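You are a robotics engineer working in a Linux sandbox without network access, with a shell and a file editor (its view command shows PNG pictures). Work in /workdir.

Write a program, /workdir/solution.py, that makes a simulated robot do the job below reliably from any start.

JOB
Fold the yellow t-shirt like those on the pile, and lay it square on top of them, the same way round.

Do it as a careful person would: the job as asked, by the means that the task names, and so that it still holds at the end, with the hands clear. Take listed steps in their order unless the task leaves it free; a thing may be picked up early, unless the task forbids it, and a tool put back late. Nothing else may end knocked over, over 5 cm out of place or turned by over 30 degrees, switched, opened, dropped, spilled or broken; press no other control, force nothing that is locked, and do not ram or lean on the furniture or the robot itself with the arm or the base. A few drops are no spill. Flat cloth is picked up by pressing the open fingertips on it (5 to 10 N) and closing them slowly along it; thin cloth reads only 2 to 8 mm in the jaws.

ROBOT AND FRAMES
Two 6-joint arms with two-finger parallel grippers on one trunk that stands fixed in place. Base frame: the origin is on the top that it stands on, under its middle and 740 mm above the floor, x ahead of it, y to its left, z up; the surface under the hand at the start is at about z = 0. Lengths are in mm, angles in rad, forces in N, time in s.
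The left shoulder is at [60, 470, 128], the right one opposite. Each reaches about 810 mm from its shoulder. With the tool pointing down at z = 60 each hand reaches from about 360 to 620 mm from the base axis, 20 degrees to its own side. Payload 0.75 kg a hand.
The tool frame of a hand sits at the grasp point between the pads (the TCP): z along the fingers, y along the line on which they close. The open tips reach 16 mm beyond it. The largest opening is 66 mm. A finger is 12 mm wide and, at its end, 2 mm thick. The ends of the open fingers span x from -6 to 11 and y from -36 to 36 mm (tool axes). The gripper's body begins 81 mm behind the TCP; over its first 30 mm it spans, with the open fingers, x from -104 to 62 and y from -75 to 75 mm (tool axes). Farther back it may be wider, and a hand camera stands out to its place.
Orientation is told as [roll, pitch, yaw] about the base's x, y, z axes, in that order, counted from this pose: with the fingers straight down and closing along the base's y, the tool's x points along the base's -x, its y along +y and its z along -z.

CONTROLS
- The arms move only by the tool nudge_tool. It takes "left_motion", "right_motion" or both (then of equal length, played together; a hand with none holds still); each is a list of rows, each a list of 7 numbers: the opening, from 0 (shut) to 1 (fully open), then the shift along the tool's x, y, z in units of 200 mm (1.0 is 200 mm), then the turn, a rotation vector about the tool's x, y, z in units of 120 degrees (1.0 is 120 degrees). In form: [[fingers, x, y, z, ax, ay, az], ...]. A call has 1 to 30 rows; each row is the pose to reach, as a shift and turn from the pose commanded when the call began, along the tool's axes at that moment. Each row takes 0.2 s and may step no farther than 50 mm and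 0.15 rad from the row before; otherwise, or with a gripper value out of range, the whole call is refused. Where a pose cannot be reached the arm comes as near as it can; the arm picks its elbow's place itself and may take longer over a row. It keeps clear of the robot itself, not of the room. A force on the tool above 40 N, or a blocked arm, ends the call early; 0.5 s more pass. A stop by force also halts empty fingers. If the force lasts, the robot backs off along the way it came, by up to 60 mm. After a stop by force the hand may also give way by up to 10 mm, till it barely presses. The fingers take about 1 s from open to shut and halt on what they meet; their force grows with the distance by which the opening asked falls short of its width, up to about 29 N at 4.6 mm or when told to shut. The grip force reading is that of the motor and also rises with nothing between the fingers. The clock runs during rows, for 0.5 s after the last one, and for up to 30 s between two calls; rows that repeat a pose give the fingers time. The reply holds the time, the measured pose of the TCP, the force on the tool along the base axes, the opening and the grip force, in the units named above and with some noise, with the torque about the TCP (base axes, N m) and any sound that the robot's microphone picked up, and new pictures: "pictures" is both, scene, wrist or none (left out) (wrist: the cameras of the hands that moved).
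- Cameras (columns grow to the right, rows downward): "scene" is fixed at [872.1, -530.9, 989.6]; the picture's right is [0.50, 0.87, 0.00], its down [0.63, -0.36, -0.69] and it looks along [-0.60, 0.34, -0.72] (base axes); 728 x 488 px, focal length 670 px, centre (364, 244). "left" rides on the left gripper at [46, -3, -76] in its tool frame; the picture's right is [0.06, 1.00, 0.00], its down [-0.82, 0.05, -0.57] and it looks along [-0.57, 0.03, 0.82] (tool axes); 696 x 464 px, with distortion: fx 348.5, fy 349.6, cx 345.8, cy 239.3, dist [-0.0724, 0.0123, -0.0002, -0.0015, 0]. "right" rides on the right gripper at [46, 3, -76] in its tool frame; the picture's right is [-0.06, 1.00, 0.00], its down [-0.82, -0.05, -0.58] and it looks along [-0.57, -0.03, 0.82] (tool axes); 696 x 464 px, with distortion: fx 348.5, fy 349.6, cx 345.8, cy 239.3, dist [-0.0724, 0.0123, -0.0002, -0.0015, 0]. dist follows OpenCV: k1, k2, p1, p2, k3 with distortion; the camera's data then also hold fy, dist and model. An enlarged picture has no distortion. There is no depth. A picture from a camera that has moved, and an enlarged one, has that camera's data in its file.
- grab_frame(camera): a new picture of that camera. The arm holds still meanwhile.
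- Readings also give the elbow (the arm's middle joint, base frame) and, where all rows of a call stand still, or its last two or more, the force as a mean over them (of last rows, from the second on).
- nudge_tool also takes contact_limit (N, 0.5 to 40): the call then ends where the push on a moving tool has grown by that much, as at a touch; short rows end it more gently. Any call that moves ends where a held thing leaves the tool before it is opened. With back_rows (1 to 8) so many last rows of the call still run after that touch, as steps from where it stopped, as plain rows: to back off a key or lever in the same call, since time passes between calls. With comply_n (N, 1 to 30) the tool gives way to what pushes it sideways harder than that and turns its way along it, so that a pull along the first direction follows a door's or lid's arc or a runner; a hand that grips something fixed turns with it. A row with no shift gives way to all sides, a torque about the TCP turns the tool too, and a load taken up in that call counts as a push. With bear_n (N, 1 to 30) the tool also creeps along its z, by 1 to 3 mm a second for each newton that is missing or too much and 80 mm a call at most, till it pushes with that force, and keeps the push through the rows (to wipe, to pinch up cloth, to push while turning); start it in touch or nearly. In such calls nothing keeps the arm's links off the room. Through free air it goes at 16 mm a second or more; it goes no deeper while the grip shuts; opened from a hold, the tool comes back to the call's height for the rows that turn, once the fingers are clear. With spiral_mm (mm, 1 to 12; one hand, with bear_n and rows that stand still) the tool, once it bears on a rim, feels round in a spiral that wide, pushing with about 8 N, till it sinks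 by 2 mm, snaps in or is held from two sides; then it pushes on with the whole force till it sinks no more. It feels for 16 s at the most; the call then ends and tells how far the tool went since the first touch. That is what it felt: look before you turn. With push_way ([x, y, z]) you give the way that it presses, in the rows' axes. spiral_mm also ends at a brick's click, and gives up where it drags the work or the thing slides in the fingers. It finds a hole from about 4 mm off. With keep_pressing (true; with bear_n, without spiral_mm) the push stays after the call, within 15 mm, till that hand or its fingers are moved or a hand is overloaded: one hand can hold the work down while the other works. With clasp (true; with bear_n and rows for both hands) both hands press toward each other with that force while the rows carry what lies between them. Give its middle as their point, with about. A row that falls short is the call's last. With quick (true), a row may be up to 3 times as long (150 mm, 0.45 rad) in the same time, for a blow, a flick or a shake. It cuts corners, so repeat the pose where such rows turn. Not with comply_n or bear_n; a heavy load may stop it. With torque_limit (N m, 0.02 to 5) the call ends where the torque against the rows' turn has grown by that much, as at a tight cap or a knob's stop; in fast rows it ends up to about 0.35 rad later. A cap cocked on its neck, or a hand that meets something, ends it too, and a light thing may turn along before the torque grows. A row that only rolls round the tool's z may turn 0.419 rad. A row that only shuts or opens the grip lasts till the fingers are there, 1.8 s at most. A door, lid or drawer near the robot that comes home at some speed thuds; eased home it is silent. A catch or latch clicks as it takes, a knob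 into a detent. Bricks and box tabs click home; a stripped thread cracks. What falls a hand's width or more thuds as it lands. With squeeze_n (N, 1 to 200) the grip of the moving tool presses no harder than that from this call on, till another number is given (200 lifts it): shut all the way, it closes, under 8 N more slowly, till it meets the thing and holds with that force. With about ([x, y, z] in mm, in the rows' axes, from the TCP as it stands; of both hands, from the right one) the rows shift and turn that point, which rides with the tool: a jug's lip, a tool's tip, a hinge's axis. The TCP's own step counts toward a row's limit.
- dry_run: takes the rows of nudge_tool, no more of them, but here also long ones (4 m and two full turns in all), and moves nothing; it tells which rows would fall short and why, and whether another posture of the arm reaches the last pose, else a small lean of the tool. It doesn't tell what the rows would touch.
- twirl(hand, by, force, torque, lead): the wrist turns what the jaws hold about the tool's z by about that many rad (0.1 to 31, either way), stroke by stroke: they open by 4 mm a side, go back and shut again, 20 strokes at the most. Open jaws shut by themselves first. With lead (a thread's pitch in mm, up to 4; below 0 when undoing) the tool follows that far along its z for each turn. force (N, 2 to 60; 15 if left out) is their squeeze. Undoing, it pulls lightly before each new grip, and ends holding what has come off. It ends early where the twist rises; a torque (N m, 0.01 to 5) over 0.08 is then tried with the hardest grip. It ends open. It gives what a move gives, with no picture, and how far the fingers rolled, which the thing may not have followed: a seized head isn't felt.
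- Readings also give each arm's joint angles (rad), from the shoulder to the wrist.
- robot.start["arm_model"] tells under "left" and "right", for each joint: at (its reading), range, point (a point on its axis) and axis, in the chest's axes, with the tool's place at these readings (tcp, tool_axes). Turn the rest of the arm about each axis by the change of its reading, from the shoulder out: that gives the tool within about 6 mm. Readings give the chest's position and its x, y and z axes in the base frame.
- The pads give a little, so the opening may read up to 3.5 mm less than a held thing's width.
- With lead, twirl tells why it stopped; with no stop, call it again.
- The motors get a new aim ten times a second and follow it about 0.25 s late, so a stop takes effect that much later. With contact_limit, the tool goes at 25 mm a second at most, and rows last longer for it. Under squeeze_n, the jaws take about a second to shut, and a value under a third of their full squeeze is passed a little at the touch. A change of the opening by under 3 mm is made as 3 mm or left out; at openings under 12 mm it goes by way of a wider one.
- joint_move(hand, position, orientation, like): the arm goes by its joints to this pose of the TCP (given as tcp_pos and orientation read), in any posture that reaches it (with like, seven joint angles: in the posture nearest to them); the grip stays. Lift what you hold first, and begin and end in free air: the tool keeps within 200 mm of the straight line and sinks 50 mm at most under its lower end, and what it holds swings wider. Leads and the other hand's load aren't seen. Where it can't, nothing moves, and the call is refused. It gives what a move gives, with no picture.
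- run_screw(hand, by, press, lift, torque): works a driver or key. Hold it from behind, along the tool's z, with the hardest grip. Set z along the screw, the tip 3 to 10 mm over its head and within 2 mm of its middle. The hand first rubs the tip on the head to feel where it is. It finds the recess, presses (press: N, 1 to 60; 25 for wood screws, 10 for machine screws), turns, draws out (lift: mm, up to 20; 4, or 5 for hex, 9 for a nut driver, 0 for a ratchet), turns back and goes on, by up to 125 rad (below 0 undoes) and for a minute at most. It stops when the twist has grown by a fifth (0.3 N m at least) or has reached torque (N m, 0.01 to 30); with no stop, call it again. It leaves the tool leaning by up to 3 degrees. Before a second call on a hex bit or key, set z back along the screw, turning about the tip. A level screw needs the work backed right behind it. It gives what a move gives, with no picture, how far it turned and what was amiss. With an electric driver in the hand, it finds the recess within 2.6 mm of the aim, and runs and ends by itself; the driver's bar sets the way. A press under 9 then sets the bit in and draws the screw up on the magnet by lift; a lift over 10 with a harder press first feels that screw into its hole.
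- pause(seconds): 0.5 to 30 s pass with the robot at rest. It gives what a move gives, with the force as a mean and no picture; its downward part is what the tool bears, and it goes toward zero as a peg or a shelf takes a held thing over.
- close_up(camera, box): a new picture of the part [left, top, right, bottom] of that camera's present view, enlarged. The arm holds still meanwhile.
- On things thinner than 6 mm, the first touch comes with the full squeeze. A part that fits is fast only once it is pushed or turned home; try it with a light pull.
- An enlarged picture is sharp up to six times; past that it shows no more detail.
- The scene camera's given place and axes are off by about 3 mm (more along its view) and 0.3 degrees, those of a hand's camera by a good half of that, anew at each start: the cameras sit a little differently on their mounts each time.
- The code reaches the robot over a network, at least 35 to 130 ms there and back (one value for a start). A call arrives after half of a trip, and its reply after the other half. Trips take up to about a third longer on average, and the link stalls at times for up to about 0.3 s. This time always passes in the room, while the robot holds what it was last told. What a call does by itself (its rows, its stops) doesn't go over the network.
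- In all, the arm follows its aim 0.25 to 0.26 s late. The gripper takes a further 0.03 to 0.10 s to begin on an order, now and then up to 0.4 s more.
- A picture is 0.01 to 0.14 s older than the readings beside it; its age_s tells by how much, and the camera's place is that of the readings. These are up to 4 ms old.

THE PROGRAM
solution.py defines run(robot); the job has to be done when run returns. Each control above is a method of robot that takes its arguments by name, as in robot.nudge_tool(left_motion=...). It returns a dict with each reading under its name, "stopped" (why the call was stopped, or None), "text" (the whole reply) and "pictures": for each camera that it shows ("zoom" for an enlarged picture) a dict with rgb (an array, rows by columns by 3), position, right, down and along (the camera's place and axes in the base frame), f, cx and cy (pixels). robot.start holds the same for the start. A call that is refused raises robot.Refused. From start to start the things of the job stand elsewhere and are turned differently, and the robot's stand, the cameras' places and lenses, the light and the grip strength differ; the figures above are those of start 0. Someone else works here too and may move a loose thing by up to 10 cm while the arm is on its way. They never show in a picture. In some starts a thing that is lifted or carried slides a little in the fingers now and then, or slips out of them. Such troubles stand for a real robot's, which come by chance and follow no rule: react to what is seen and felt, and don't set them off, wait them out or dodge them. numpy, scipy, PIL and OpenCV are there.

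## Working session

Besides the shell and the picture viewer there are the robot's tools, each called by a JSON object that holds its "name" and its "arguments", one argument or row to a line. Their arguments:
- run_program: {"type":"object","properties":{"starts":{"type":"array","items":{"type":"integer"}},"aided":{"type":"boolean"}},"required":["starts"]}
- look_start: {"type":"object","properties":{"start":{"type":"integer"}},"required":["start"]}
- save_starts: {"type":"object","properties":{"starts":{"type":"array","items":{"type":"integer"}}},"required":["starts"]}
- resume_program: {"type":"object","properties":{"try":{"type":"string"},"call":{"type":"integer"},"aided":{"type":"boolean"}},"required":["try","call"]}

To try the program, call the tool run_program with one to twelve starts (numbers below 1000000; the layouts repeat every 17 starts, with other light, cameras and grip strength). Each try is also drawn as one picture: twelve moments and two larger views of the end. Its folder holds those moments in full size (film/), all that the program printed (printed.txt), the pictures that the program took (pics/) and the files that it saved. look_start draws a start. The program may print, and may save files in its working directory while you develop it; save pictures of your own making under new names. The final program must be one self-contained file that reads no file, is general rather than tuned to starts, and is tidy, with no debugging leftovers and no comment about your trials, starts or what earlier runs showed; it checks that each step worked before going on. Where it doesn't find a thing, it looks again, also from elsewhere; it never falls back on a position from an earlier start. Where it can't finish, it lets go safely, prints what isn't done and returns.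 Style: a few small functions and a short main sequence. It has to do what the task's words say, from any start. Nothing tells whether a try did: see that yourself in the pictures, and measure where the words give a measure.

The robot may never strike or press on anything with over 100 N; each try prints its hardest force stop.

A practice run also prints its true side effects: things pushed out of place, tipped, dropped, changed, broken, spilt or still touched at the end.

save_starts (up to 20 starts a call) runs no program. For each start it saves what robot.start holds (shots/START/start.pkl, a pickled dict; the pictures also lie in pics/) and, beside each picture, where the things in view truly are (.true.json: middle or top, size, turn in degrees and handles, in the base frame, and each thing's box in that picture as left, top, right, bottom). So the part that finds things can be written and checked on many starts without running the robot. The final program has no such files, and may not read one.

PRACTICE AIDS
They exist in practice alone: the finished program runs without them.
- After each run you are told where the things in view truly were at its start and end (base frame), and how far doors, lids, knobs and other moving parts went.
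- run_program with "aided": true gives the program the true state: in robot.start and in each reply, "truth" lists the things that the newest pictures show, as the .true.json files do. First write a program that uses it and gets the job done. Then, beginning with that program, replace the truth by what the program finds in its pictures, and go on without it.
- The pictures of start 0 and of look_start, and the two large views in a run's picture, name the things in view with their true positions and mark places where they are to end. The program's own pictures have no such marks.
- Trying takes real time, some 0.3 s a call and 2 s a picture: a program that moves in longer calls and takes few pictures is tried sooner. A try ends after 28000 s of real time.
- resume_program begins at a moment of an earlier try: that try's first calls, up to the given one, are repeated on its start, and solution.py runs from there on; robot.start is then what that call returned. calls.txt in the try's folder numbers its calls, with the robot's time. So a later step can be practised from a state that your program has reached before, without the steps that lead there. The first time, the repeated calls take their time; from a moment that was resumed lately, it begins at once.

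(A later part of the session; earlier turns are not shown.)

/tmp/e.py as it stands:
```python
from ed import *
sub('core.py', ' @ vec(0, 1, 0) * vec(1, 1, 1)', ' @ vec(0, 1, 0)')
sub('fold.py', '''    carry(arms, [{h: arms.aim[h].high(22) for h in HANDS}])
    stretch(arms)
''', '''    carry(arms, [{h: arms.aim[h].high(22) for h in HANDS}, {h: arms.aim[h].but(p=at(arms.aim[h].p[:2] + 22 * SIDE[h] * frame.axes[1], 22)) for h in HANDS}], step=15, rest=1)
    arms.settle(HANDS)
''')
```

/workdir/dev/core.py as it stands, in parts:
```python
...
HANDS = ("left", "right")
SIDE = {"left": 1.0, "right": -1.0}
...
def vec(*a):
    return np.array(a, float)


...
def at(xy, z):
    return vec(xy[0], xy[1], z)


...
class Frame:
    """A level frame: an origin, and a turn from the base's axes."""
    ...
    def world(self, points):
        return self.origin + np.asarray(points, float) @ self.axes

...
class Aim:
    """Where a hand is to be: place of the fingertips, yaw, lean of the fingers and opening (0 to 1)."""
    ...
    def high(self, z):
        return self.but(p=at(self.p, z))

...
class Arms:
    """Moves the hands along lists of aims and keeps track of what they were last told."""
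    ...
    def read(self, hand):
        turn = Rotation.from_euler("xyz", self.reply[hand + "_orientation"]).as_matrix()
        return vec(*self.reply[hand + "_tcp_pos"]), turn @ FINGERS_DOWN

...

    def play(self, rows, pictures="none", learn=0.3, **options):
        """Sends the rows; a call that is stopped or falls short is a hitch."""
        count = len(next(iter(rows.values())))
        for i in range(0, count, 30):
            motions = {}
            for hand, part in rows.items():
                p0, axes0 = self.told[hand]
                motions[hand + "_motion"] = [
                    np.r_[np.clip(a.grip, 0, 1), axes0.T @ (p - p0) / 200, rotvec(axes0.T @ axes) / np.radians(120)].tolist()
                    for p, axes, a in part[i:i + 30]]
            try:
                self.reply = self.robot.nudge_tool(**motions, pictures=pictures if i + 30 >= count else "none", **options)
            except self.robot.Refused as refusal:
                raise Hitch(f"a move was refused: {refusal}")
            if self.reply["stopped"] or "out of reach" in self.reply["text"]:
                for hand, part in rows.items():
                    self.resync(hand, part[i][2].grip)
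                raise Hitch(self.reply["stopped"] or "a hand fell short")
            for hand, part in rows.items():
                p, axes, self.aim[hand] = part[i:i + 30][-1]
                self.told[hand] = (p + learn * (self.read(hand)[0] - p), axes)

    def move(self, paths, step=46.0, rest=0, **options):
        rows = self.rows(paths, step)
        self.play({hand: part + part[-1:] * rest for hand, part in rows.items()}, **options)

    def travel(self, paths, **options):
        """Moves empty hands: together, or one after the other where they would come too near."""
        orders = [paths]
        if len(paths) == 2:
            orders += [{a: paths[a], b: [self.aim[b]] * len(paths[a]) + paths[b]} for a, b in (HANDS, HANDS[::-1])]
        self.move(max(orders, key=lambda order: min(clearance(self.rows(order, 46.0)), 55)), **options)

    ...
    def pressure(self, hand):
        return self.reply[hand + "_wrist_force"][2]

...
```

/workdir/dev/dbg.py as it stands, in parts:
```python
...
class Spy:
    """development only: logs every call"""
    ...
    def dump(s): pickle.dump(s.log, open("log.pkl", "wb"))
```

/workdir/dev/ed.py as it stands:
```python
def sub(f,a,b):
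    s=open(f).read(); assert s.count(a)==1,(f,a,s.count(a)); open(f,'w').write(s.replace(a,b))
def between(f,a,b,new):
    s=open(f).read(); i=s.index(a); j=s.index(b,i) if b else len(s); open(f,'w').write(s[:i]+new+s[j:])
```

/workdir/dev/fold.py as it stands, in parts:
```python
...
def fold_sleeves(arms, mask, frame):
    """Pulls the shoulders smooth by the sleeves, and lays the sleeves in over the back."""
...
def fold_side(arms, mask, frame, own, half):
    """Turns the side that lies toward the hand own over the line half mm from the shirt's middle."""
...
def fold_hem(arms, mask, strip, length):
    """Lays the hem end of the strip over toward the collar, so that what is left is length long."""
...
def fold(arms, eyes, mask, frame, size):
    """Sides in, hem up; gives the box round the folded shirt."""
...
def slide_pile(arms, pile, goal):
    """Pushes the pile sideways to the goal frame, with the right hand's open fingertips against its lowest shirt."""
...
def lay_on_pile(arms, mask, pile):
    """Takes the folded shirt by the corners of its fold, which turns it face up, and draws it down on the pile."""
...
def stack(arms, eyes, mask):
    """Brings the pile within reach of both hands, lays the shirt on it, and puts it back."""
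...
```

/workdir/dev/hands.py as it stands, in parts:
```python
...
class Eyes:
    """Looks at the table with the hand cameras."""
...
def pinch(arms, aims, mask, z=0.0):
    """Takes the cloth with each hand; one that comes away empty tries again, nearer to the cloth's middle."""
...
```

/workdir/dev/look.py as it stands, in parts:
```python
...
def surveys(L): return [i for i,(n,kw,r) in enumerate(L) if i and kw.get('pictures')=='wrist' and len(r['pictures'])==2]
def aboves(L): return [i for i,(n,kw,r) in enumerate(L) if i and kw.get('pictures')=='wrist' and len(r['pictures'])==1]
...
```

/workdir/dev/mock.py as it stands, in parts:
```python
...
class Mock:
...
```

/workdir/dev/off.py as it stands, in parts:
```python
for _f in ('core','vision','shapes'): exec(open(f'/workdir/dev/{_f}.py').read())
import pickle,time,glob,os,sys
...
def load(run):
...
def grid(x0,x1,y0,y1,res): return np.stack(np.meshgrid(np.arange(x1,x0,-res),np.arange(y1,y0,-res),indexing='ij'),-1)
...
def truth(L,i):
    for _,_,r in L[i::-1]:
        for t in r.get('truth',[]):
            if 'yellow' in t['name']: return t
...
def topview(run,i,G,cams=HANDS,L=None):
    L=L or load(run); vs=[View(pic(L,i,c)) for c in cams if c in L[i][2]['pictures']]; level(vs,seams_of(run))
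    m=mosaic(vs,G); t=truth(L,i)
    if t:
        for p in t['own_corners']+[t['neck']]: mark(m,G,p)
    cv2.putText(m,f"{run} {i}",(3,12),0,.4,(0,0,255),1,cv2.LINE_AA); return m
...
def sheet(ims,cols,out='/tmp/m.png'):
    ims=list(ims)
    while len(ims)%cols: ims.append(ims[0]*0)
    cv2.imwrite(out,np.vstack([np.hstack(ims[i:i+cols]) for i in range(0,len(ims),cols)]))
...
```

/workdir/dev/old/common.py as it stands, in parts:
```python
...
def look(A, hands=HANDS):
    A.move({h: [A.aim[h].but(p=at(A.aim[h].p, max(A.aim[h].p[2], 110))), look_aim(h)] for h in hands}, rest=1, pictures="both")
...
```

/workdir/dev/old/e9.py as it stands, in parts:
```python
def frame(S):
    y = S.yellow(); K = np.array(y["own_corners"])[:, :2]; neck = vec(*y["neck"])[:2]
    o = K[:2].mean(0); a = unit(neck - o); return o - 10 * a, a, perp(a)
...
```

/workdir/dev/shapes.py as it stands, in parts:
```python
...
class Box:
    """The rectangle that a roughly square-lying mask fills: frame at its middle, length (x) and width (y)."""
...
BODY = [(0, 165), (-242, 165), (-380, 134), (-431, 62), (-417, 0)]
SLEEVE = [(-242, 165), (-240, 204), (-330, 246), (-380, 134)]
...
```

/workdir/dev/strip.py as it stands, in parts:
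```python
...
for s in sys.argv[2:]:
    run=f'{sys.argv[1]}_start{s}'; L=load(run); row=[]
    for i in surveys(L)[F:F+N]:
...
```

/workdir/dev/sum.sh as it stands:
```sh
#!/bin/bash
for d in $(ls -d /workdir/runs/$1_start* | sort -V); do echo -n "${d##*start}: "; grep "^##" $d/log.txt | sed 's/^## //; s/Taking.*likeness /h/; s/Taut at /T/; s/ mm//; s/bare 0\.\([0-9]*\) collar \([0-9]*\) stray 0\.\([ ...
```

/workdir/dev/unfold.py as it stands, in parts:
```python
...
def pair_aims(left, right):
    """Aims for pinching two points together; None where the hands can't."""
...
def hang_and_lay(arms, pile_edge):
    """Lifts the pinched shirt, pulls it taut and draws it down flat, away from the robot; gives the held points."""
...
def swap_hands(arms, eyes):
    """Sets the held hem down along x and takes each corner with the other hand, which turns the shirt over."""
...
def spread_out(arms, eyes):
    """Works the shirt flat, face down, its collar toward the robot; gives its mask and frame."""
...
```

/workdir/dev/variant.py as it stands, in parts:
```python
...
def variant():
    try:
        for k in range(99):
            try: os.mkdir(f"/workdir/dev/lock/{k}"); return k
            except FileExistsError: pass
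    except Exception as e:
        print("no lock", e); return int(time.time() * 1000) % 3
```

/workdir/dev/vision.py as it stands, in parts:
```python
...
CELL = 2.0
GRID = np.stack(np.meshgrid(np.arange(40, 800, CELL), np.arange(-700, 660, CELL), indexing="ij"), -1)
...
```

```bash
cd /workdir/dev; PYTHONPATH=. python3 /tmp/e.py
cat > mock2.py <<'EOF'
"""kinematic check of the motion primitives, without pictures"""
import sys,os,pickle,builtins
for _f in ('core','vision','shapes','hands','unfold','fold','mock'): exec(open(f'/workdir/dev/{_f}.py').read())
def print(*a):
    if not str(a[0]).startswith(('~','Taut')): builtins.print(*a)
drift=lambda *a:(vec(0,0),1.0); View=lambda p:None
_r=Mock.reply
def _reply(s):
    r=_r(s); r['pictures']={h:None for h in HANDS}
    for h in HANDS: r[h+'_wrist_force']=[0,0,8]
    return r
Mock.reply=_reply
P={'sleeves':'in'}
def fresh(name):
    print('--',name); L=pickle.load(open('/workdir/runs/019_start9/log.pkl','rb')); M=Mock(L[-1][2]); A=Arms(M); home(A); return A
def shape(frame,half):
    m=np.zeros(GRID.shape[:2],np.uint8); P=frame.world(half+[(x,-y) for x,y in half[::-1]]); cv2.fillPoly(m,[((P-GRID[0,0])/CELL)[:,::-1].astype(np.int32)],1); return m>0
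def home(A): A.travel({h:[A.aim[h].high(max(A.aim[h].p[2],120)),Aim(vec(185,200*SIDE[h],395),-.25*SIDE[h],(-.15,0),1.)] for h in HANDS})
if 'f' in sys.argv[1]:
 for sl in ('in',None):
  for o in ((575,15),(590,6),(560,60)):
    A=fresh(f'fold {o} {sl}'); F=Frame(o,0); m=shape(F,BODY[:1]+SLEEVE+BODY[3:])
    try:
        if sl: fold_sleeves(A,m,F); home(A); m=shape(F,[(0,165),(-242,178),(-362,178),(-380,134),(-431,62),(-417,0)])
        for h in HANDS: print(h); fold_side(A,m,F,h,92); home(A)
        print('hem'); m=shape(F,[(0,92),(-410,92),(-431,60)]); fold_hem(A,m,Box(m),225); home(A)
    except Hitch as e: print(e)
if 'p' in sys.argv[1]:
  for p in ((321,-485),(371,-485),(371,-335),(321,-285)):
    A=fresh(f'pile {p}'); B=lambda o:Box(shape(Frame(o,0),[(112,92),(-112,92)])); P0=B(p); Q=B((p[0],-215))
    def above(p): A.move({'right':[A.aim['right'].high(max(120,A.aim['right'].p[2])),Aim(at(p,290),0.,(-.45,0),1.)]})
    above(p); slide_pile(A,P0,Q.frame); above(Q.frame.origin); lay_on_pile(A,shape(Frame((260,15),0),[(112,92),(-112,92)]),Q); A.move({"left": [Aim(vec(250, 250, 300), -0.5, grip=1.0)]}); above(Q.frame.origin); slide_pile(A,Q,P0.frame); above(p)
if 'u' in sys.argv[1]:
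  M=shape(Frame((500,0),0),BODY)
  for l,r,e in (((260,-70),(260,-220),-390),((380,130),(330,0),-190),((170,150),(170,-150),-240),((200,-60),(490,-60),-240),((490,-40),(200,-60),-240),((590,150),(590,-150),-390),((300,280),(250,-220),-240),((200,200),(400,60),-240)):
    A=fresh(f'hold {l} {r}'); a=pair_aims(vec(*l),vec(*r))
    if not a: print('no aims'); continue
    pinch(A,a,M); hang_and_lay(A,e); home(A)
  A=fresh('swap'); pinch(A,pair_aims(vec(560,150),vec(560,-150)),M)
  class E:
    def shirt(s): home(A); return shape(Frame((350,-90),-np.pi/2),BODY)
  swap_hands(A,E()); hang_and_lay(A,-240)
EOF
time python3 mock2.py fpu 2>&1 | cut -c1-150
```

```text
-- fold (575, 15) in
left
right
hem
-- fold (590, 6) in
left
right
hem
-- fold (560, 60) in
left
right
hem
-- fold (575, 15) None
left
right
hem
-- fold (590, 6) None
left
right
hem
-- fold (560, 60) None
left
right
hem
-- pile (321, -485)
-- pile (371, -485)
-- pile (371, -335)
-- pile (321, -285)
-- hold (260, -70) (260, -220)
-- hold (380, 130) (330, 0)
-- hold (170, 150) (170, -150)
-- hold (200, -60) (490, -60)
-- hold (490, -40) (200, -60)
call 4 left low 1 [480. -41.   3.] [-1.06, 1.15, 0.55, 0.68, 1.19, 1.83]
call 5 left low 0 [480. -41.   3.] [-1.06, 1.15, 0.55, 0.68, 1.19, 1.83]
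call 6 near 3 [480.  -9. 131.] [210. -75. 133.]
-- hold (590, 150) (590, -150)
-- hold (300, 280) (250, -220)
-- hold (200, 200) (400, 60)
-- swap
call 10 near 4 [441. -40. 183.] [ 198. -116.  184.]
real	0m21.280s
user	0m21.339s
sys	0m0.064s
```

```bash
cd /workdir/dev; cat > f5.py <<'EOF'
ROUNDS = 7
VAR = [dict(sleeves="in"), dict(sleeves="flat"), dict(sleeves=None)]
def run(robot):
    global P
    S = Spy(robot); arms = Arms(S)
    try:
        eyes = Eyes(arms); print(eyes.seams)
        mask, frame = spread_out(arms, eyes)
        P = VAR[variant() % len(VAR)]; print("V", P["sleeves"], "@", S.n)
        mask = fold(arms, eyes, mask, frame, vec(222, 185))
        stack(arms, eyes, mask)
    except Hitch as h: print("END", h)
    finally: S.dump()
EOF
sed -i 's/grep "^##" $d\/log.txt |/grep "^##" $d\/log.txt | grep -v "^## ~" |/' sum.sh
rm -rf lock; mkdir lock; ./b.sh core.py vision.py shapes.py hands.py unfold.py fold.py dbg.py variant.py f5.py
```

```text
built
```

{"name": "run_program", "arguments": {
  "starts": [9,26,43,60,2,19,36,53,13,30,47,64],
  "aided": true
}}

```text
start 9: the program ran to its end; ended at 198 s after 81 calls; force stops 0; side effects: none; picture: runs/031_start9/film.png
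truly, at the start (base frame, mm): yellow t-shirt middle [260.0, 65.0, 22.0], its own corners (two of the hem, then the upper outer ends) [[217.0, 30.0, 3.0], [263.0, 72.0, 2.0], [308.0, 14.0, 1.0], [189.0, 166.0, 2.0]], the middle of its top edge [296.0, 111.0, 2.0], 22% lying open; folded green t-shirt middle [321.0, -335.0, 31.0], turned -89.0 degrees; folded white t-shirt middle [320.0, -343.0, 10.0], turned -91.0 degrees
truly, at the end (base frame, mm): yellow t-shirt middle [308.0, -336.0, 55.0], its own corners (two of the hem, then the upper outer ends) [[363.0, -270.0, 53.0], [376.0, -391.0, 46.0], [388.0, -332.0, 47.0], [294.0, -279.0, 64.0]], the middle of its top edge [442.0, -308.0, 43.0], 32% lying open; folded green t-shirt middle [330.0, -332.0, 31.0], turned -87.0 degrees; folded white t-shirt middle [331.0, -333.0, 10.0], turned -90.0 degrees

start 26: the program ran to its end; ended at 268 s after 100 calls; force stops 0; side effects: none; picture: runs/031_start26/film.png
truly, at the start (base frame, mm): yellow t-shirt middle [260.0, 65.0, 22.0], its own corners (two of the hem, then the upper outer ends) [[217.0, 30.0, 3.0], [263.0, 72.0, 2.0], [308.0, 14.0, 1.0], [189.0, 166.0, 2.0]], the middle of its top edge [296.0, 111.0, 2.0], 22% lying open; folded green t-shirt middle [321.0, -335.0, 31.0], turned -89.0 degrees; folded white t-shirt middle [320.0, -343.0, 10.0], turned -91.0 degrees
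truly, at the end (base frame, mm): yellow t-shirt middle [326.0, -331.0, 57.0], its own corners (two of the hem, then the upper outer ends) [[361.0, -282.0, 45.0], [359.0, -403.0, 52.0], [350.0, -340.0, 44.0], [376.0, -263.0, 45.0]], the middle of its top edge [462.0, -351.0, 26.0], 30% lying open; folded green t-shirt middle [329.0, -329.0, 31.0], turned -90.0 degrees; folded white t-shirt middle [328.0, -336.0, 10.0], turned -92.0 degrees

start 43: the program ran to its end; ended at 200 s after 80 calls; force stops 0; side effects: none; picture: runs/031_start43/film.png
truly, at the start (base frame, mm): yellow t-shirt middle [260.0, 65.0, 22.0], its own corners (two of the hem, then the upper outer ends) [[217.0, 30.0, 3.0], [263.0, 72.0, 2.0], [308.0, 14.0, 1.0], [189.0, 166.0, 2.0]], the middle of its top edge [296.0, 111.0, 2.0], 22% lying open; folded green t-shirt middle [321.0, -335.0, 31.0], turned -89.0 degrees; folded white t-shirt middle [320.0, -343.0, 10.0], turned -91.0 degrees
truly, at the end (base frame, mm): yellow t-shirt middle [332.0, -345.0, 58.0], its own corners (two of the hem, then the upper outer ends) [[374.0, -274.0, 43.0], [380.0, -356.0, 45.0], [358.0, -320.0, 53.0], [350.0, -380.0, 56.0]], the middle of its top edge [457.0, -316.0, 23.0], 27% lying open; folded green t-shirt middle [335.0, -348.0, 31.0], turned -86.0 degrees; folded white t-shirt middle [335.0, -348.0, 10.0], turned -88.0 degrees

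start 60: the program ran to its end; ended at 200 s after 82 calls; force stops 0; side effects: none; picture: runs/031_start60/film.png
truly, at the start (base frame, mm): yellow t-shirt middle [260.0, 65.0, 22.0], its own corners (two of the hem, then the upper outer ends) [[217.0, 30.0, 3.0], [263.0, 72.0, 2.0], [308.0, 14.0, 1.0], [189.0, 166.0, 2.0]], the middle of its top edge [296.0, 111.0, 2.0], 22% lying open; folded green t-shirt middle [321.0, -335.0, 31.0], turned -89.0 degrees; folded white t-shirt middle [320.0, -343.0, 10.0], turned -91.0 degrees
truly, at the end (base frame, mm): yellow t-shirt middle [327.0, -325.0, 55.0], its own corners (two of the hem, then the upper outer ends) [[377.0, -309.0, 48.0], [364.0, -379.0, 45.0], [400.0, -322.0, 51.0], [415.0, -296.0, 45.0]], the middle of its top edge [464.0, -318.0, 28.0], 31% lying open; folded green t-shirt middle [331.0, -331.0, 31.0], turned -90.0 degrees; folded white t-shirt middle [330.0, -336.0, 10.0], turned -92.0 degrees

start 2: the program ran to its end; ended at 338 s after 125 calls; force stops 1, the hardest at 40 N; side effects: tee pile was pushed out of place; picture: runs/031_start2/film.png
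truly, at the start (base frame, mm): yellow t-shirt middle [309.0, -148.0, 22.0], its own corners (two of the hem, then the upper outer ends) [[260.0, -175.0, 3.0], [313.0, -142.0, 2.0], [346.0, -208.0, 1.0], [258.0, -36.0, 2.0]], the middle of its top edge [353.0, -110.0, 2.0], 22% lying open; folded green t-shirt middle [321.0, -485.0, 31.0], turned -89.0 degrees; folded white t-shirt middle [320.0, -493.0, 10.0], turned -91.0 degrees
truly, at the end (base frame, mm): yellow t-shirt middle [289.0, 31.0, 16.0], its own corners (two of the hem, then the upper outer ends) [[229.0, 78.0, 22.0], [236.0, -13.0, 26.0], [208.0, 18.0, 8.0], [258.0, 99.0, 18.0]], the middle of its top edge [164.0, 37.0, 2.0], 24% lying open; folded white t-shirt middle [326.0, -260.0, 10.0], turned -90.0 degrees; folded green t-shirt middle [325.0, -247.0, 31.0], turned -90.0 degrees

start 19: the program ran to its end; ended at 366 s after 141 calls; force stops 0; side effects: none; picture: runs/031_start19/film.png
truly, at the start (base frame, mm): yellow t-shirt middle [309.0, -148.0, 22.0], its own corners (two of the hem, then the upper outer ends) [[260.0, -174.0, 3.0], [313.0, -142.0, 2.0], [346.0, -208.0, 1.0], [258.0, -36.0, 2.0]], the middle of its top edge [353.0, -110.0, 2.0], 22% lying open; folded green t-shirt middle [321.0, -485.0, 31.0], turned -89.0 degrees; folded white t-shirt middle [320.0, -493.0, 10.0], turned -91.0 degrees
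truly, at the end (base frame, mm): yellow t-shirt middle [311.0, -464.0, 54.0], its own corners (two of the hem, then the upper outer ends) [[364.0, -409.0, 46.0], [345.0, -541.0, 44.0], [373.0, -475.0, 52.0], [387.0, -453.0, 57.0]], the middle of its top edge [436.0, -471.0, 11.0], 31% lying open; folded green t-shirt middle [306.0, -482.0, 31.0], turned -92.0 degrees; folded white t-shirt middle [307.0, -476.0, 10.0], turned -94.0 degrees

start 36: the program ran to its end; ended at 283 s after 103 calls; force stops 0; side effects: none; picture: runs/031_start36/film.png
truly, at the start (base frame, mm): yellow t-shirt middle [309.0, -148.0, 22.0], its own corners (two of the hem, then the upper outer ends) [[260.0, -175.0, 3.0], [313.0, -142.0, 2.0], [346.0, -208.0, 1.0], [258.0, -36.0, 2.0]], the middle of its top edge [353.0, -110.0, 2.0], 22% lying open; folded green t-shirt middle [321.0, -485.0, 31.0], turned -89.0 degrees
truly, at the end (base frame, mm): yellow t-shirt middle [473.0, 31.0, 7.0], its own corners (two of the hem, then the upper outer ends) [[400.0, -9.0, 8.0], [562.0, -190.0, 11.0], [286.0, -99.0, 1.0], [524.0, 232.0, 34.0]], the middle of its top edge [352.0, 151.0, 3.0], 62% lying open; wicker basket middle [592.0, 381.0, 35.0], turned -6.0 degrees

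start 53: the program ran to its end; ended at 271 s after 95 calls; force stops 0; side effects: none; picture: runs/031_start53/film.png
truly, at the start (base frame, mm): yellow t-shirt middle [309.0, -148.0, 22.0], its own corners (two of the hem, then the upper outer ends) [[260.0, -174.0, 3.0], [313.0, -142.0, 2.0], [346.0, -208.0, 1.0], [258.0, -36.0, 2.0]], the middle of its top edge [353.0, -110.0, 2.0], 22% lying open; folded green t-shirt middle [321.0, -485.0, 31.0], turned -89.0 degrees; folded white t-shirt middle [320.0, -493.0, 10.0], turned -91.0 degrees
truly, at the end (base frame, mm): yellow t-shirt middle [444.0, 11.0, 9.0], its own corners (two of the hem, then the upper outer ends) [[240.0, 142.0, 8.0], [284.0, -130.0, 2.0], [607.0, -148.0, 15.0], [462.0, 194.0, 13.0]], the middle of its top edge [517.0, 27.0, 11.0], 72% lying open; wicker basket middle [591.0, 382.0, 35.0], turned -5.0 degrees; folded green t-shirt middle [321.0, -485.0, 31.0], turned -89.0 degrees

start 13: the program ran to its end; ended at 212 s after 87 calls; force stops 0; side effects: none; picture: runs/031_start13/film.png
truly, at the start (base frame, mm): yellow t-shirt middle [367.0, -168.0, 22.0], its own corners (two of the hem, then the upper outer ends) [[326.0, -206.0, 3.0], [369.0, -161.0, 2.0], [417.0, -217.0, 1.0], [289.0, -73.0, 2.0]], the middle of its top edge [399.0, -121.0, 2.0], 21% lying open; folded green t-shirt middle [321.0, -485.0, 31.0], turned -89.0 degrees; wicker basket middle [590.0, 380.0, 35.0], turned -6.0 degrees
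truly, at the end (base frame, mm): yellow t-shirt middle [336.0, -486.0, 66.0], its own corners (two of the hem, then the upper outer ends) [[390.0, -409.0, 56.0], [337.0, -504.0, 43.0], [387.0, -453.0, 74.0], [367.0, -459.0, 42.0]], the middle of its top edge [450.0, -538.0, 39.0], 21% lying open; folded green t-shirt middle [327.0, -486.0, 31.0], turned -92.0 degrees; folded white t-shirt middle [326.0, -493.0, 10.0], turned -94.0 degrees

start 30: the program ran to its end; ended at 207 s after 77 calls; force stops 0; side effects: none; picture: runs/031_start30/film.png
truly, at the start (base frame, mm): yellow t-shirt middle [367.0, -168.0, 22.0], its own corners (two of the hem, then the upper outer ends) [[326.0, -206.0, 3.0], [369.0, -161.0, 2.0], [417.0, -217.0, 1.0], [289.0, -73.0, 2.0]], the middle of its top edge [399.0, -121.0, 2.0], 21% lying open; folded green t-shirt middle [321.0, -485.0, 31.0], turned -89.0 degrees; wicker basket middle [590.0, 380.0, 35.0], turned -6.0 degrees
truly, at the end (base frame, mm): yellow t-shirt middle [320.0, -482.0, 57.0], its own corners (two of the hem, then the upper outer ends) [[382.0, -422.0, 45.0], [364.0, -500.0, 43.0], [374.0, -478.0, 56.0], [341.0, -480.0, 46.0]], the middle of its top edge [445.0, -489.0, 37.0], 28% lying open; folded green t-shirt middle [327.0, -487.0, 31.0], turned -92.0 degrees; folded white t-shirt middle [325.0, -494.0, 10.0], turned -94.0 degrees

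start 47: the program ran to its end; ended at 264 s after 97 calls; force stops 0; side effects: none; picture: runs/031_start47/film.png
truly, at the start (base frame, mm): yellow t-shirt middle [367.0, -168.0, 22.0], its own corners (two of the hem, then the upper outer ends) [[326.0, -206.0, 3.0], [369.0, -161.0, 2.0], [417.0, -217.0, 1.0], [289.0, -73.0, 2.0]], the middle of its top edge [399.0, -121.0, 2.0], 21% lying open; folded green t-shirt middle [321.0, -485.0, 31.0], turned -89.0 degrees; folded white t-shirt middle [320.0, -493.0, 10.0], turned -91.0 degrees
truly, at the end (base frame, mm): yellow t-shirt middle [468.0, 46.0, 14.0], its own corners (two of the hem, then the upper outer ends) [[363.0, -105.0, 6.0], [578.0, -149.0, 8.0], [435.0, 85.0, 17.0], [328.0, 175.0, 22.0]], the middle of its top edge [473.0, 94.0, 25.0], 56% lying open; wicker basket middle [590.0, 380.0, 35.0], turned -6.0 degrees; folded green t-shirt middle [321.0, -485.0, 31.0], turned -89.0 degrees

start 64: the program ran to its end; ended at 388 s after 142 calls; force stops 0; side effects: none; picture: runs/031_start64/film.png
truly, at the start (base frame, mm): yellow t-shirt middle [367.0, -168.0, 22.0], its own corners (two of the hem, then the upper outer ends) [[326.0, -206.0, 3.0], [369.0, -161.0, 2.0], [417.0, -217.0, 1.0], [289.0, -73.0, 2.0]], the middle of its top edge [400.0, -121.0, 2.0], 21% lying open; folded green t-shirt middle [321.0, -485.0, 31.0], turned -89.0 degrees; folded white t-shirt middle [320.0, -493.0, 10.0], turned -91.0 degrees
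truly, at the end (base frame, mm): yellow t-shirt middle [329.0, -482.0, 50.0], its own corners (two of the hem, then the upper outer ends) [[366.0, -403.0, 18.0], [328.0, -517.0, 46.0], [407.0, -512.0, 46.0], [399.0, -393.0, 2.0]], the middle of its top edge [444.0, -551.0, 13.0], 34% lying open; folded green t-shirt middle [314.0, -499.0, 31.0], turned -95.0 degrees; folded white t-shirt middle [315.0, -498.0, 10.0], turned -96.0 degrees
```

```bash
cd /workdir/dev; ./sum.sh 031; cat sv.py; cat look.py; ls ../runs/031_start9 ../runs/031_start9/film
```

```text
2: | 692,53,00,90F h0.00 mR T300 | 312,53,00,80F h0.75 T386 | 067,53,12,39F h0.86U mR !a hand fell short | 373,53,00,76T h0.05 T364 | 241,48,00,75T h1.00 T288 | 010,8,00,14T h1.00U T299 | 001,6,00,0F V None @ 96 strip [360. 27.] [412. 155.] 0.0 0.97 10 parcel [278. 27.] [237. 152.] -0.07 0.99 12 home [ 316. -484.] [210. 177.] 0.0 0.99 9 END stopped in row 16 (right hand): the force on the tool passed its l 
9: | 685,53,00,90F h0.00 T263 | 272,53,00,74T h0.94 T314 | 000,10,00,0F V in @ 27 strip [374. 13.] [421. 196.] 0.0 0.98 8 parcel [281. 14.] [219. 209.] 0.03 0.97 12 home [ 318. -334.] [213. 179.] 0.05 0.99 7 pile [ 313. -215.] [213. 180.] 0.16 0.99 8 top [ 309. -209.] [240. 207.] 0.24 0.98 15 end [ 324. -328.] [240. 203.] 0.16 0.98 12 
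13: | 686,53,00,90F h0.00 T360 | 051,33,00,40T h0.99 T304 | 010,19,00,9F V flat @ 31 strip [364. -2.] [401. 129.] 0.09 0.91 10 parcel [287. -9.] [233. 122.] 0.0 0.97 5 home [ 316. -483.] [211. 178.] 0.03 0.99 8 pile [ 316. -197.] [210. 178.] 0.07 0.99 7 top [ 329. -192.] [242. 140.] 0.19 0.88 9 end [ 335. -480.] [243. 140.] 0.09 0.88 9 
19: | 695,53,00,90F h0.00 T309 | 210,41,00,74T h0.88 T336 | 118,53,09,50F h0.79U mR mR !a hand fell short | 398,53,00,51F h0.00 T434 | 154,53,06,45F h1.00 T299 | 004,11,00,0F V in @ 86 strip [387. 7.] [416. 182.] 0.03 0.97 14 parcel [302. 5.] [227. 188.] 0.0 0.96 9 home [ 317. -482.] [209. 176.] 0.03 0.99 8 pile [ 319. -206.] [208. 177.] 0.0 0.99 9 top [ 331. -192.] [232. 192.] 0.02 0.97 8 end [ 313. -467.] [234. 190.] -0.03 0.97 8 
26: | 689,53,00,90F h0.00 !stopped in row 7 (right hand): the held thing left the tool; the comm | 742,53,00,90F h0.00 T384 | 131,53,11,48F h0.00 T333 | 012,13,06,3T h0.89 T295 | 001,11,00,0F V None @ 54 strip [373. 1.] [418. 174.] 0.07 0.96 10 parcel [286. -8.] [231. 181.] 0.0 0.98 7 home [ 319. -331.] [212. 179.] 0.0 1.0 9 pile [ 318. -221.] [213. 180.] 0.1 0.99 8 top [ 333. -222.] [248. 180.] 0.03 0.96 10 end [ 340. -329.] [243. 183.] -0.07 0.97 10 
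30: | 687,53,00,90F h0.00 T368 | 030,30,01,36T h0.98 T310 | 003,13,00,12F V None @ 31 strip [384. 17.] [417. 169.] 0.03 0.99 9 parcel [298. 12.] [220. 176.] 0.05 0.98 6 home [ 314. -485.] [209. 176.] 0.03 0.99 7 pile [ 316. -198.] [208. 176.] 0.07 0.99 7 top [ 320. -194.] [223. 181.] 0.0 0.99 7 end [ 324. -484.] [224. 183.] -0.07 0.98 7 
36: | 694,53,00,90F h0.00 T289 | 303,53,00,76T h0.99 T380 | 072,53,12,40F h0.98U T306 | 001,13,00,27F h0.00 T321 | 032,8,06,9T h0.00 T484 | 245,53,06,75F h0.26 T321 | 034,18,00,3T h0.00 T430 END the shirt would not lie flat 
43: | 684,53,00,90F h0.00 T273 | 254,53,00,72F h0.87 T310 | 000,10,00,0F V flat @ 26 strip [373. 1.] [416. 156.] 0.03 0.96 15 parcel [290. -4.] [232. 160.] 0.03 0.99 5 home [ 322. -350.] [210. 178.] 0.09 0.99 8 pile [ 310. -213.] [211. 179.] 0.17 0.99 7 top [ 318. -204.] [238. 158.] 0.23 0.97 12 end [ 343. -340.] [235. 158.] 0.16 0.97 12 
47: | 687,53,00,90F h0.00 T301 | 237,41,00,76T h0.89 T341 | 087,25,00,22F h0.00 T341 | 107,51,02,58T h0.00 T401 | 252,53,07,70F h0.78 T311 | 058,27,00,44T h0.02 T223 | 235,38,00,74F h0.97 T311 END the shirt would not lie flat 
53: | 695,53,00,90F h0.00 T302 | 327,53,00,81F h0.84 T381 | 079,53,09,39F h0.00 T246 | 172,48,00,57F h0.00 T460 | 268,29,00,78F h0.00 T322 | 077,30,01,34T h0.00 T299 | 043,13,00,30F h0.00 T340 END the shirt would not lie flat 
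60: | 681,53,00,90F h0.00 T278 | 269,53,00,75T h0.99 T310 | 001,13,00,0F V in @ 27 strip [361. -3.] [412. 180.] 0.1 0.97 17 parcel [276. -7.] [234. 190.] 0.02 0.97 7 home [ 319. -333.] [212. 179.] 0.0 1.0 9 pile [ 318. -223.] [214. 181.] 0.1 0.99 7 top [ 327. -217.] [244. 198.] 0.12 0.96 10 end [ 338. -325.] [243. 194.] 0.02 0.97 12 
64: | 691,53,00,90F h0.00 T303 | 231,41,00,68T h0.60 T344 | 107,53,07,42F h0.60U !the cloth slipped from a hand | 388,53,00,76T h0.87 T367 | 088,36,02,48F h0.99 T309 | 016,18,00,3T h1.00U T305 | 005,18,00,3F V flat @ 88 strip [373. -6.] [409. 157.] 0.1 0.94 10 parcel [292. -9.] [233. 153.] 0.02 0.97 9 home [ 317. -485.] [210. 177.] 0.03 0.99 8 pile [ 319. -209.] [210. 177.] 0.09 0.99 7 top [ 333. -190.] [221. 206.] 0.0 0.93 13 end [ 325. -481.] [225. 209.] -0.1 0.92 11 
"""sv.py run[:from] ... : survey top views, one row per run, with the true top height"""
exec(open('/workdir/dev/look.py').read())
B=[float(v) for v in os.environ.get('B','130,640,-210,300').split(',')]; G=grid(*B,float(os.environ.get('R',1.4))); N=int(os.environ.get('N',4)); rows=[]
for a in sys.argv[1:]:
    run,_,f=a.partition(':'); run=os.path.basename(glob.glob(f'/workdir/runs/{run}*')[0]); L=load(run); row=[]
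    for i in surveys(L)[int(f or 0):][:N]:
        m=topview(run,i,G,L=L); t=truth(L,i); cv2.putText(m,f"top {t['top_z']:.0f}" if t else '',(3,26),0,.4,(0,0,0),1,cv2.LINE_AA); row.append(m)
    rows+=row+[np.zeros((*G.shape[:2],3),np.uint8)]*(N-len(row))*(not os.environ.get('C'))
sheet(rows,int(os.environ.get('C',N)))
exec(open('/workdir/dev/off.py').read())
def surveys(L): return [i for i,(n,kw,r) in enumerate(L) if i and kw.get('pictures')=='wrist' and len(r['pictures'])==2]
def aboves(L): return [i for i,(n,kw,r) in enumerate(L) if i and kw.get('pictures')=='wrist' and len(r['pictures'])==1]
def above(run,i,L,z=55,res=1.0,half=160):
    v=views(run,i,L)[0]; p=vec(*L[i][2]['right_tcp_pos']); G=grid(p[0]-half-8,p[0]+half-8,p[1]-half,p[1]+half,res); n=int(2*half/res)
    return v.plan(v.rgb,z,cv2.INTER_LINEAR,G)[:n,:n,::-1].copy()
../runs/031_start9:
calls.txt
film
film.png
log.pkl
log.txt
pics
printed.txt
solution.py

../runs/031_start9/film:
00_0s.png
01_15s.png
02_38s.png
03_52s.png
04_69s.png
05_82s.png
06_105s.png
07_118s.png
08_135s.png
09_152s.png
10_180s.png
11_198s.png
```

View /workdir/runs/031_start9/film.png

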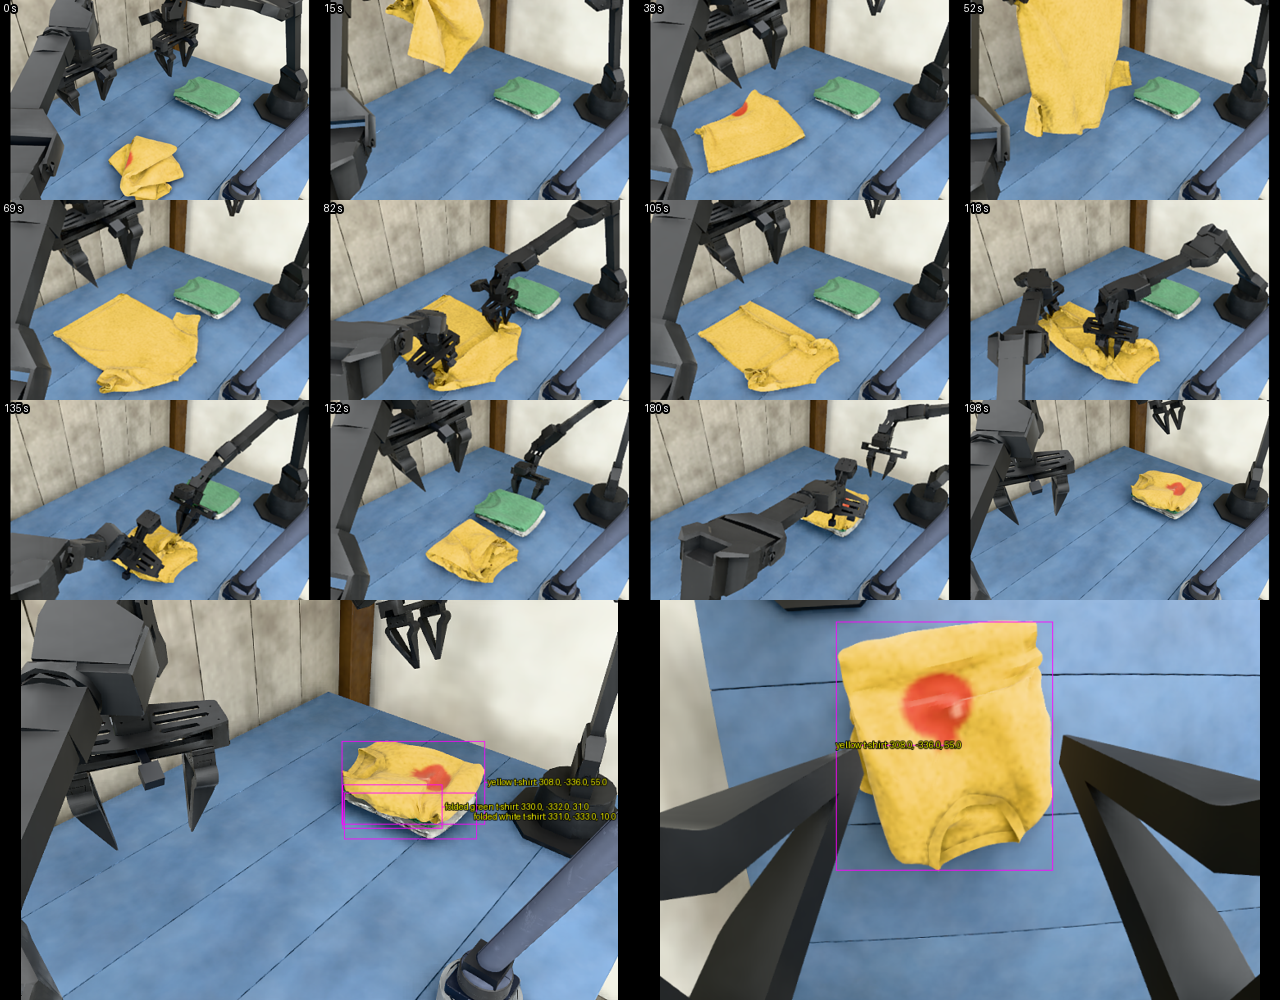

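```bash
cd /workdir/dev; cat off.py | head -60
python3 - <<'EOF'
from ed import *
sub('look.py', "len(r['pictures'])==2]", "len(r['pictures'])==2 and r['left_tcp_pos'][2]>300]")
sub('look.py', "len(r['pictures'])==1]", "len(r['pictures'])==1 and r['right_tcp_pos'][2]>230 and 'right' in r['pictures']]")
EOF
cat > st.py <<'EOF'
"""st.py RUN starts... : fold stages, one row per run"""
exec(open('/workdir/dev/look.py').read())
R=float(os.environ.get('R',2.1)); G=grid(110,630,-270,290,R); rows=[]; N=int(os.environ.get('N',6))
for s in sys.argv[2:]:
    run=f'{sys.argv[1]}_start{s}'; L=load(run); v=[l.split() for l in open(f'/workdir/runs/{run}/log.txt') if l.startswith('## V')][0]; n=int(v[-1]); row=[]
    for i in [i for i in surveys(L) if i>=n][:N-1]:
        m=topview(run,i,G,L=L); t=truth(L,i); cv2.putText(m,f"{v[2]} top {t['top_z']:.0f}" if t else '',(3,26),0,.4,(0,0,0),1,cv2.LINE_AA); row.append(m)
    a=aboves(L)
    if len(a)>=3:
        m=cv2.resize(above(run,a[-1],L),G.shape[1::-1]); t=truth(L,a[-1]); cv2.putText(m,f"top {t['top_z']:.0f}" if t else '',(3,26),0,.4,(0,0,0),1,cv2.LINE_AA); row.append(m)
    rows+=row+[np.zeros((*G.shape[:2],3),np.uint8)]*(N-len(row))
sheet(rows,N)
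EOF
rm -f /tmp/m.png; python3 st.py 031 9 60 19 43 13
```

```text
for _f in ('core','vision','shapes'): exec(open(f'/workdir/dev/{_f}.py').read())
import pickle,time,glob,os,sys
np.set_printoptions(precision=1,suppress=True,linewidth=200)
def load(run):
    run='/workdir/runs/'+run if not run.startswith('/') else run
    L=pickle.load(open(run+'/log.pkl','rb'))
    n=sorted({int(os.path.basename(f)[:3]) for f in glob.glob(run+'/pics/*.png')}); k=0
    for _,_,r in L:
        if r.get('pictures'):
            for c,p in r['pictures'].items(): p['file']=f"{run}/pics/{n[k]:03d}_{c}.png"
            k+=1
    return L
def pic(L,i,c):
    p=dict(L[i][2]['pictures'][c]); p['rgb']=cv2.imread(p['file'])[...,::-1].copy(); return p
def seams_of(run):
    s=int(run.split('start')[-1])%17; d=pickle.load(open(f'/workdir/shots/{s}/start.pkl','rb'))
    se=find_seams(View(d['pictures']['scene'])); return level([View(d['pictures'][c]) for c in HANDS],se,True)
def grid(x0,x1,y0,y1,res): return np.stack(np.meshgrid(np.arange(x1,x0,-res),np.arange(y1,y0,-res),indexing='ij'),-1)
def mosaic(views,G,z=4):
    acc=np.zeros((*G.shape[:2],3)); w=np.zeros(G.shape[:2])
    for v in views:
        ok=cv2.erode(((v.kind!=DARK)&(v.kind!=0)).astype(np.uint8)|cv2.morphologyEx(((v.kind!=DARK)&(v.kind!=0)).astype(np.uint8),cv2.MORPH_CLOSE,disc(3)),disc(2))
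        k=v.plan(ok,z,grid=G)*(np.linalg.norm(np.dstack([G,0*G[...,0]])-v.place,axis=2)/500)**-8+1e-9*v.plan(ok*0+1,z,grid=G)
        acc+=v.plan(v.rgb,z,cv2.INTER_LINEAR,G)*k[...,None]; w+=k
    return (acc/np.maximum(w,1e-12)[...,None])[...,::-1].astype(np.uint8).copy()
def truth(L,i):
    for _,_,r in L[i::-1]:
        for t in r.get('truth',[]):
            if 'yellow' in t['name']: return t
def mark(m,G,p,col=(0,0,255),r=3):
    res=G[0,0,0]-G[1,0,0]; cv2.circle(m,(int(round((G[0,0,1]-p[1])/res)),int(round((G[0,0,0]-p[0])/res))),r,col,1,cv2.LINE_AA)
def topview(run,i,G,cams=HANDS,L=None):
    L=L or load(run); vs=[View(pic(L,i,c)) for c in cams if c in L[i][2]['pictures']]; level(vs,seams_of(run))
    m=mosaic(vs,G); t=truth(L,i)
    if t:
        for p in t['own_corners']+[t['neck']]: mark(m,G,p)
    cv2.putText(m,f"{run} {i}",(3,12),0,.4,(0,0,255),1,cv2.LINE_AA); return m
def looks(L): return [i for i,(n,kw,r) in enumerate(L) if 'right' in r.get('pictures',{}) and 'left' in r['pictures'] and i and abs(r['right_tcp_pos'][2]-410)<15 and abs(r['right_tcp_pos'][0]-200)<15]
def sheet(ims,cols,out='/tmp/m.png'):
    ims=list(ims)
    while len(ims)%cols: ims.append(ims[0]*0)
    cv2.imwrite(out,np.vstack([np.hstack(ims[i:i+cols]) for i in range(0,len(ims),cols)]))
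def views(run,i,L=None):
    L=L or load(run); vs=[View(pic(L,i,c)) for c in HANDS if c in L[i][2]['pictures']]; level(vs,seams_of(run)); return vs
def px(G,p): res=G[0,0,0]-G[1,0,0]; return (int(round((G[0,0,1]-p[1])/res)),int(round((G[0,0,0]-p[0])/res)))
def poly(m,G,pts,col): cv2.polylines(m,[np.array([px(G,p) for p in pts])],True,col,1,cv2.LINE_AA)
```

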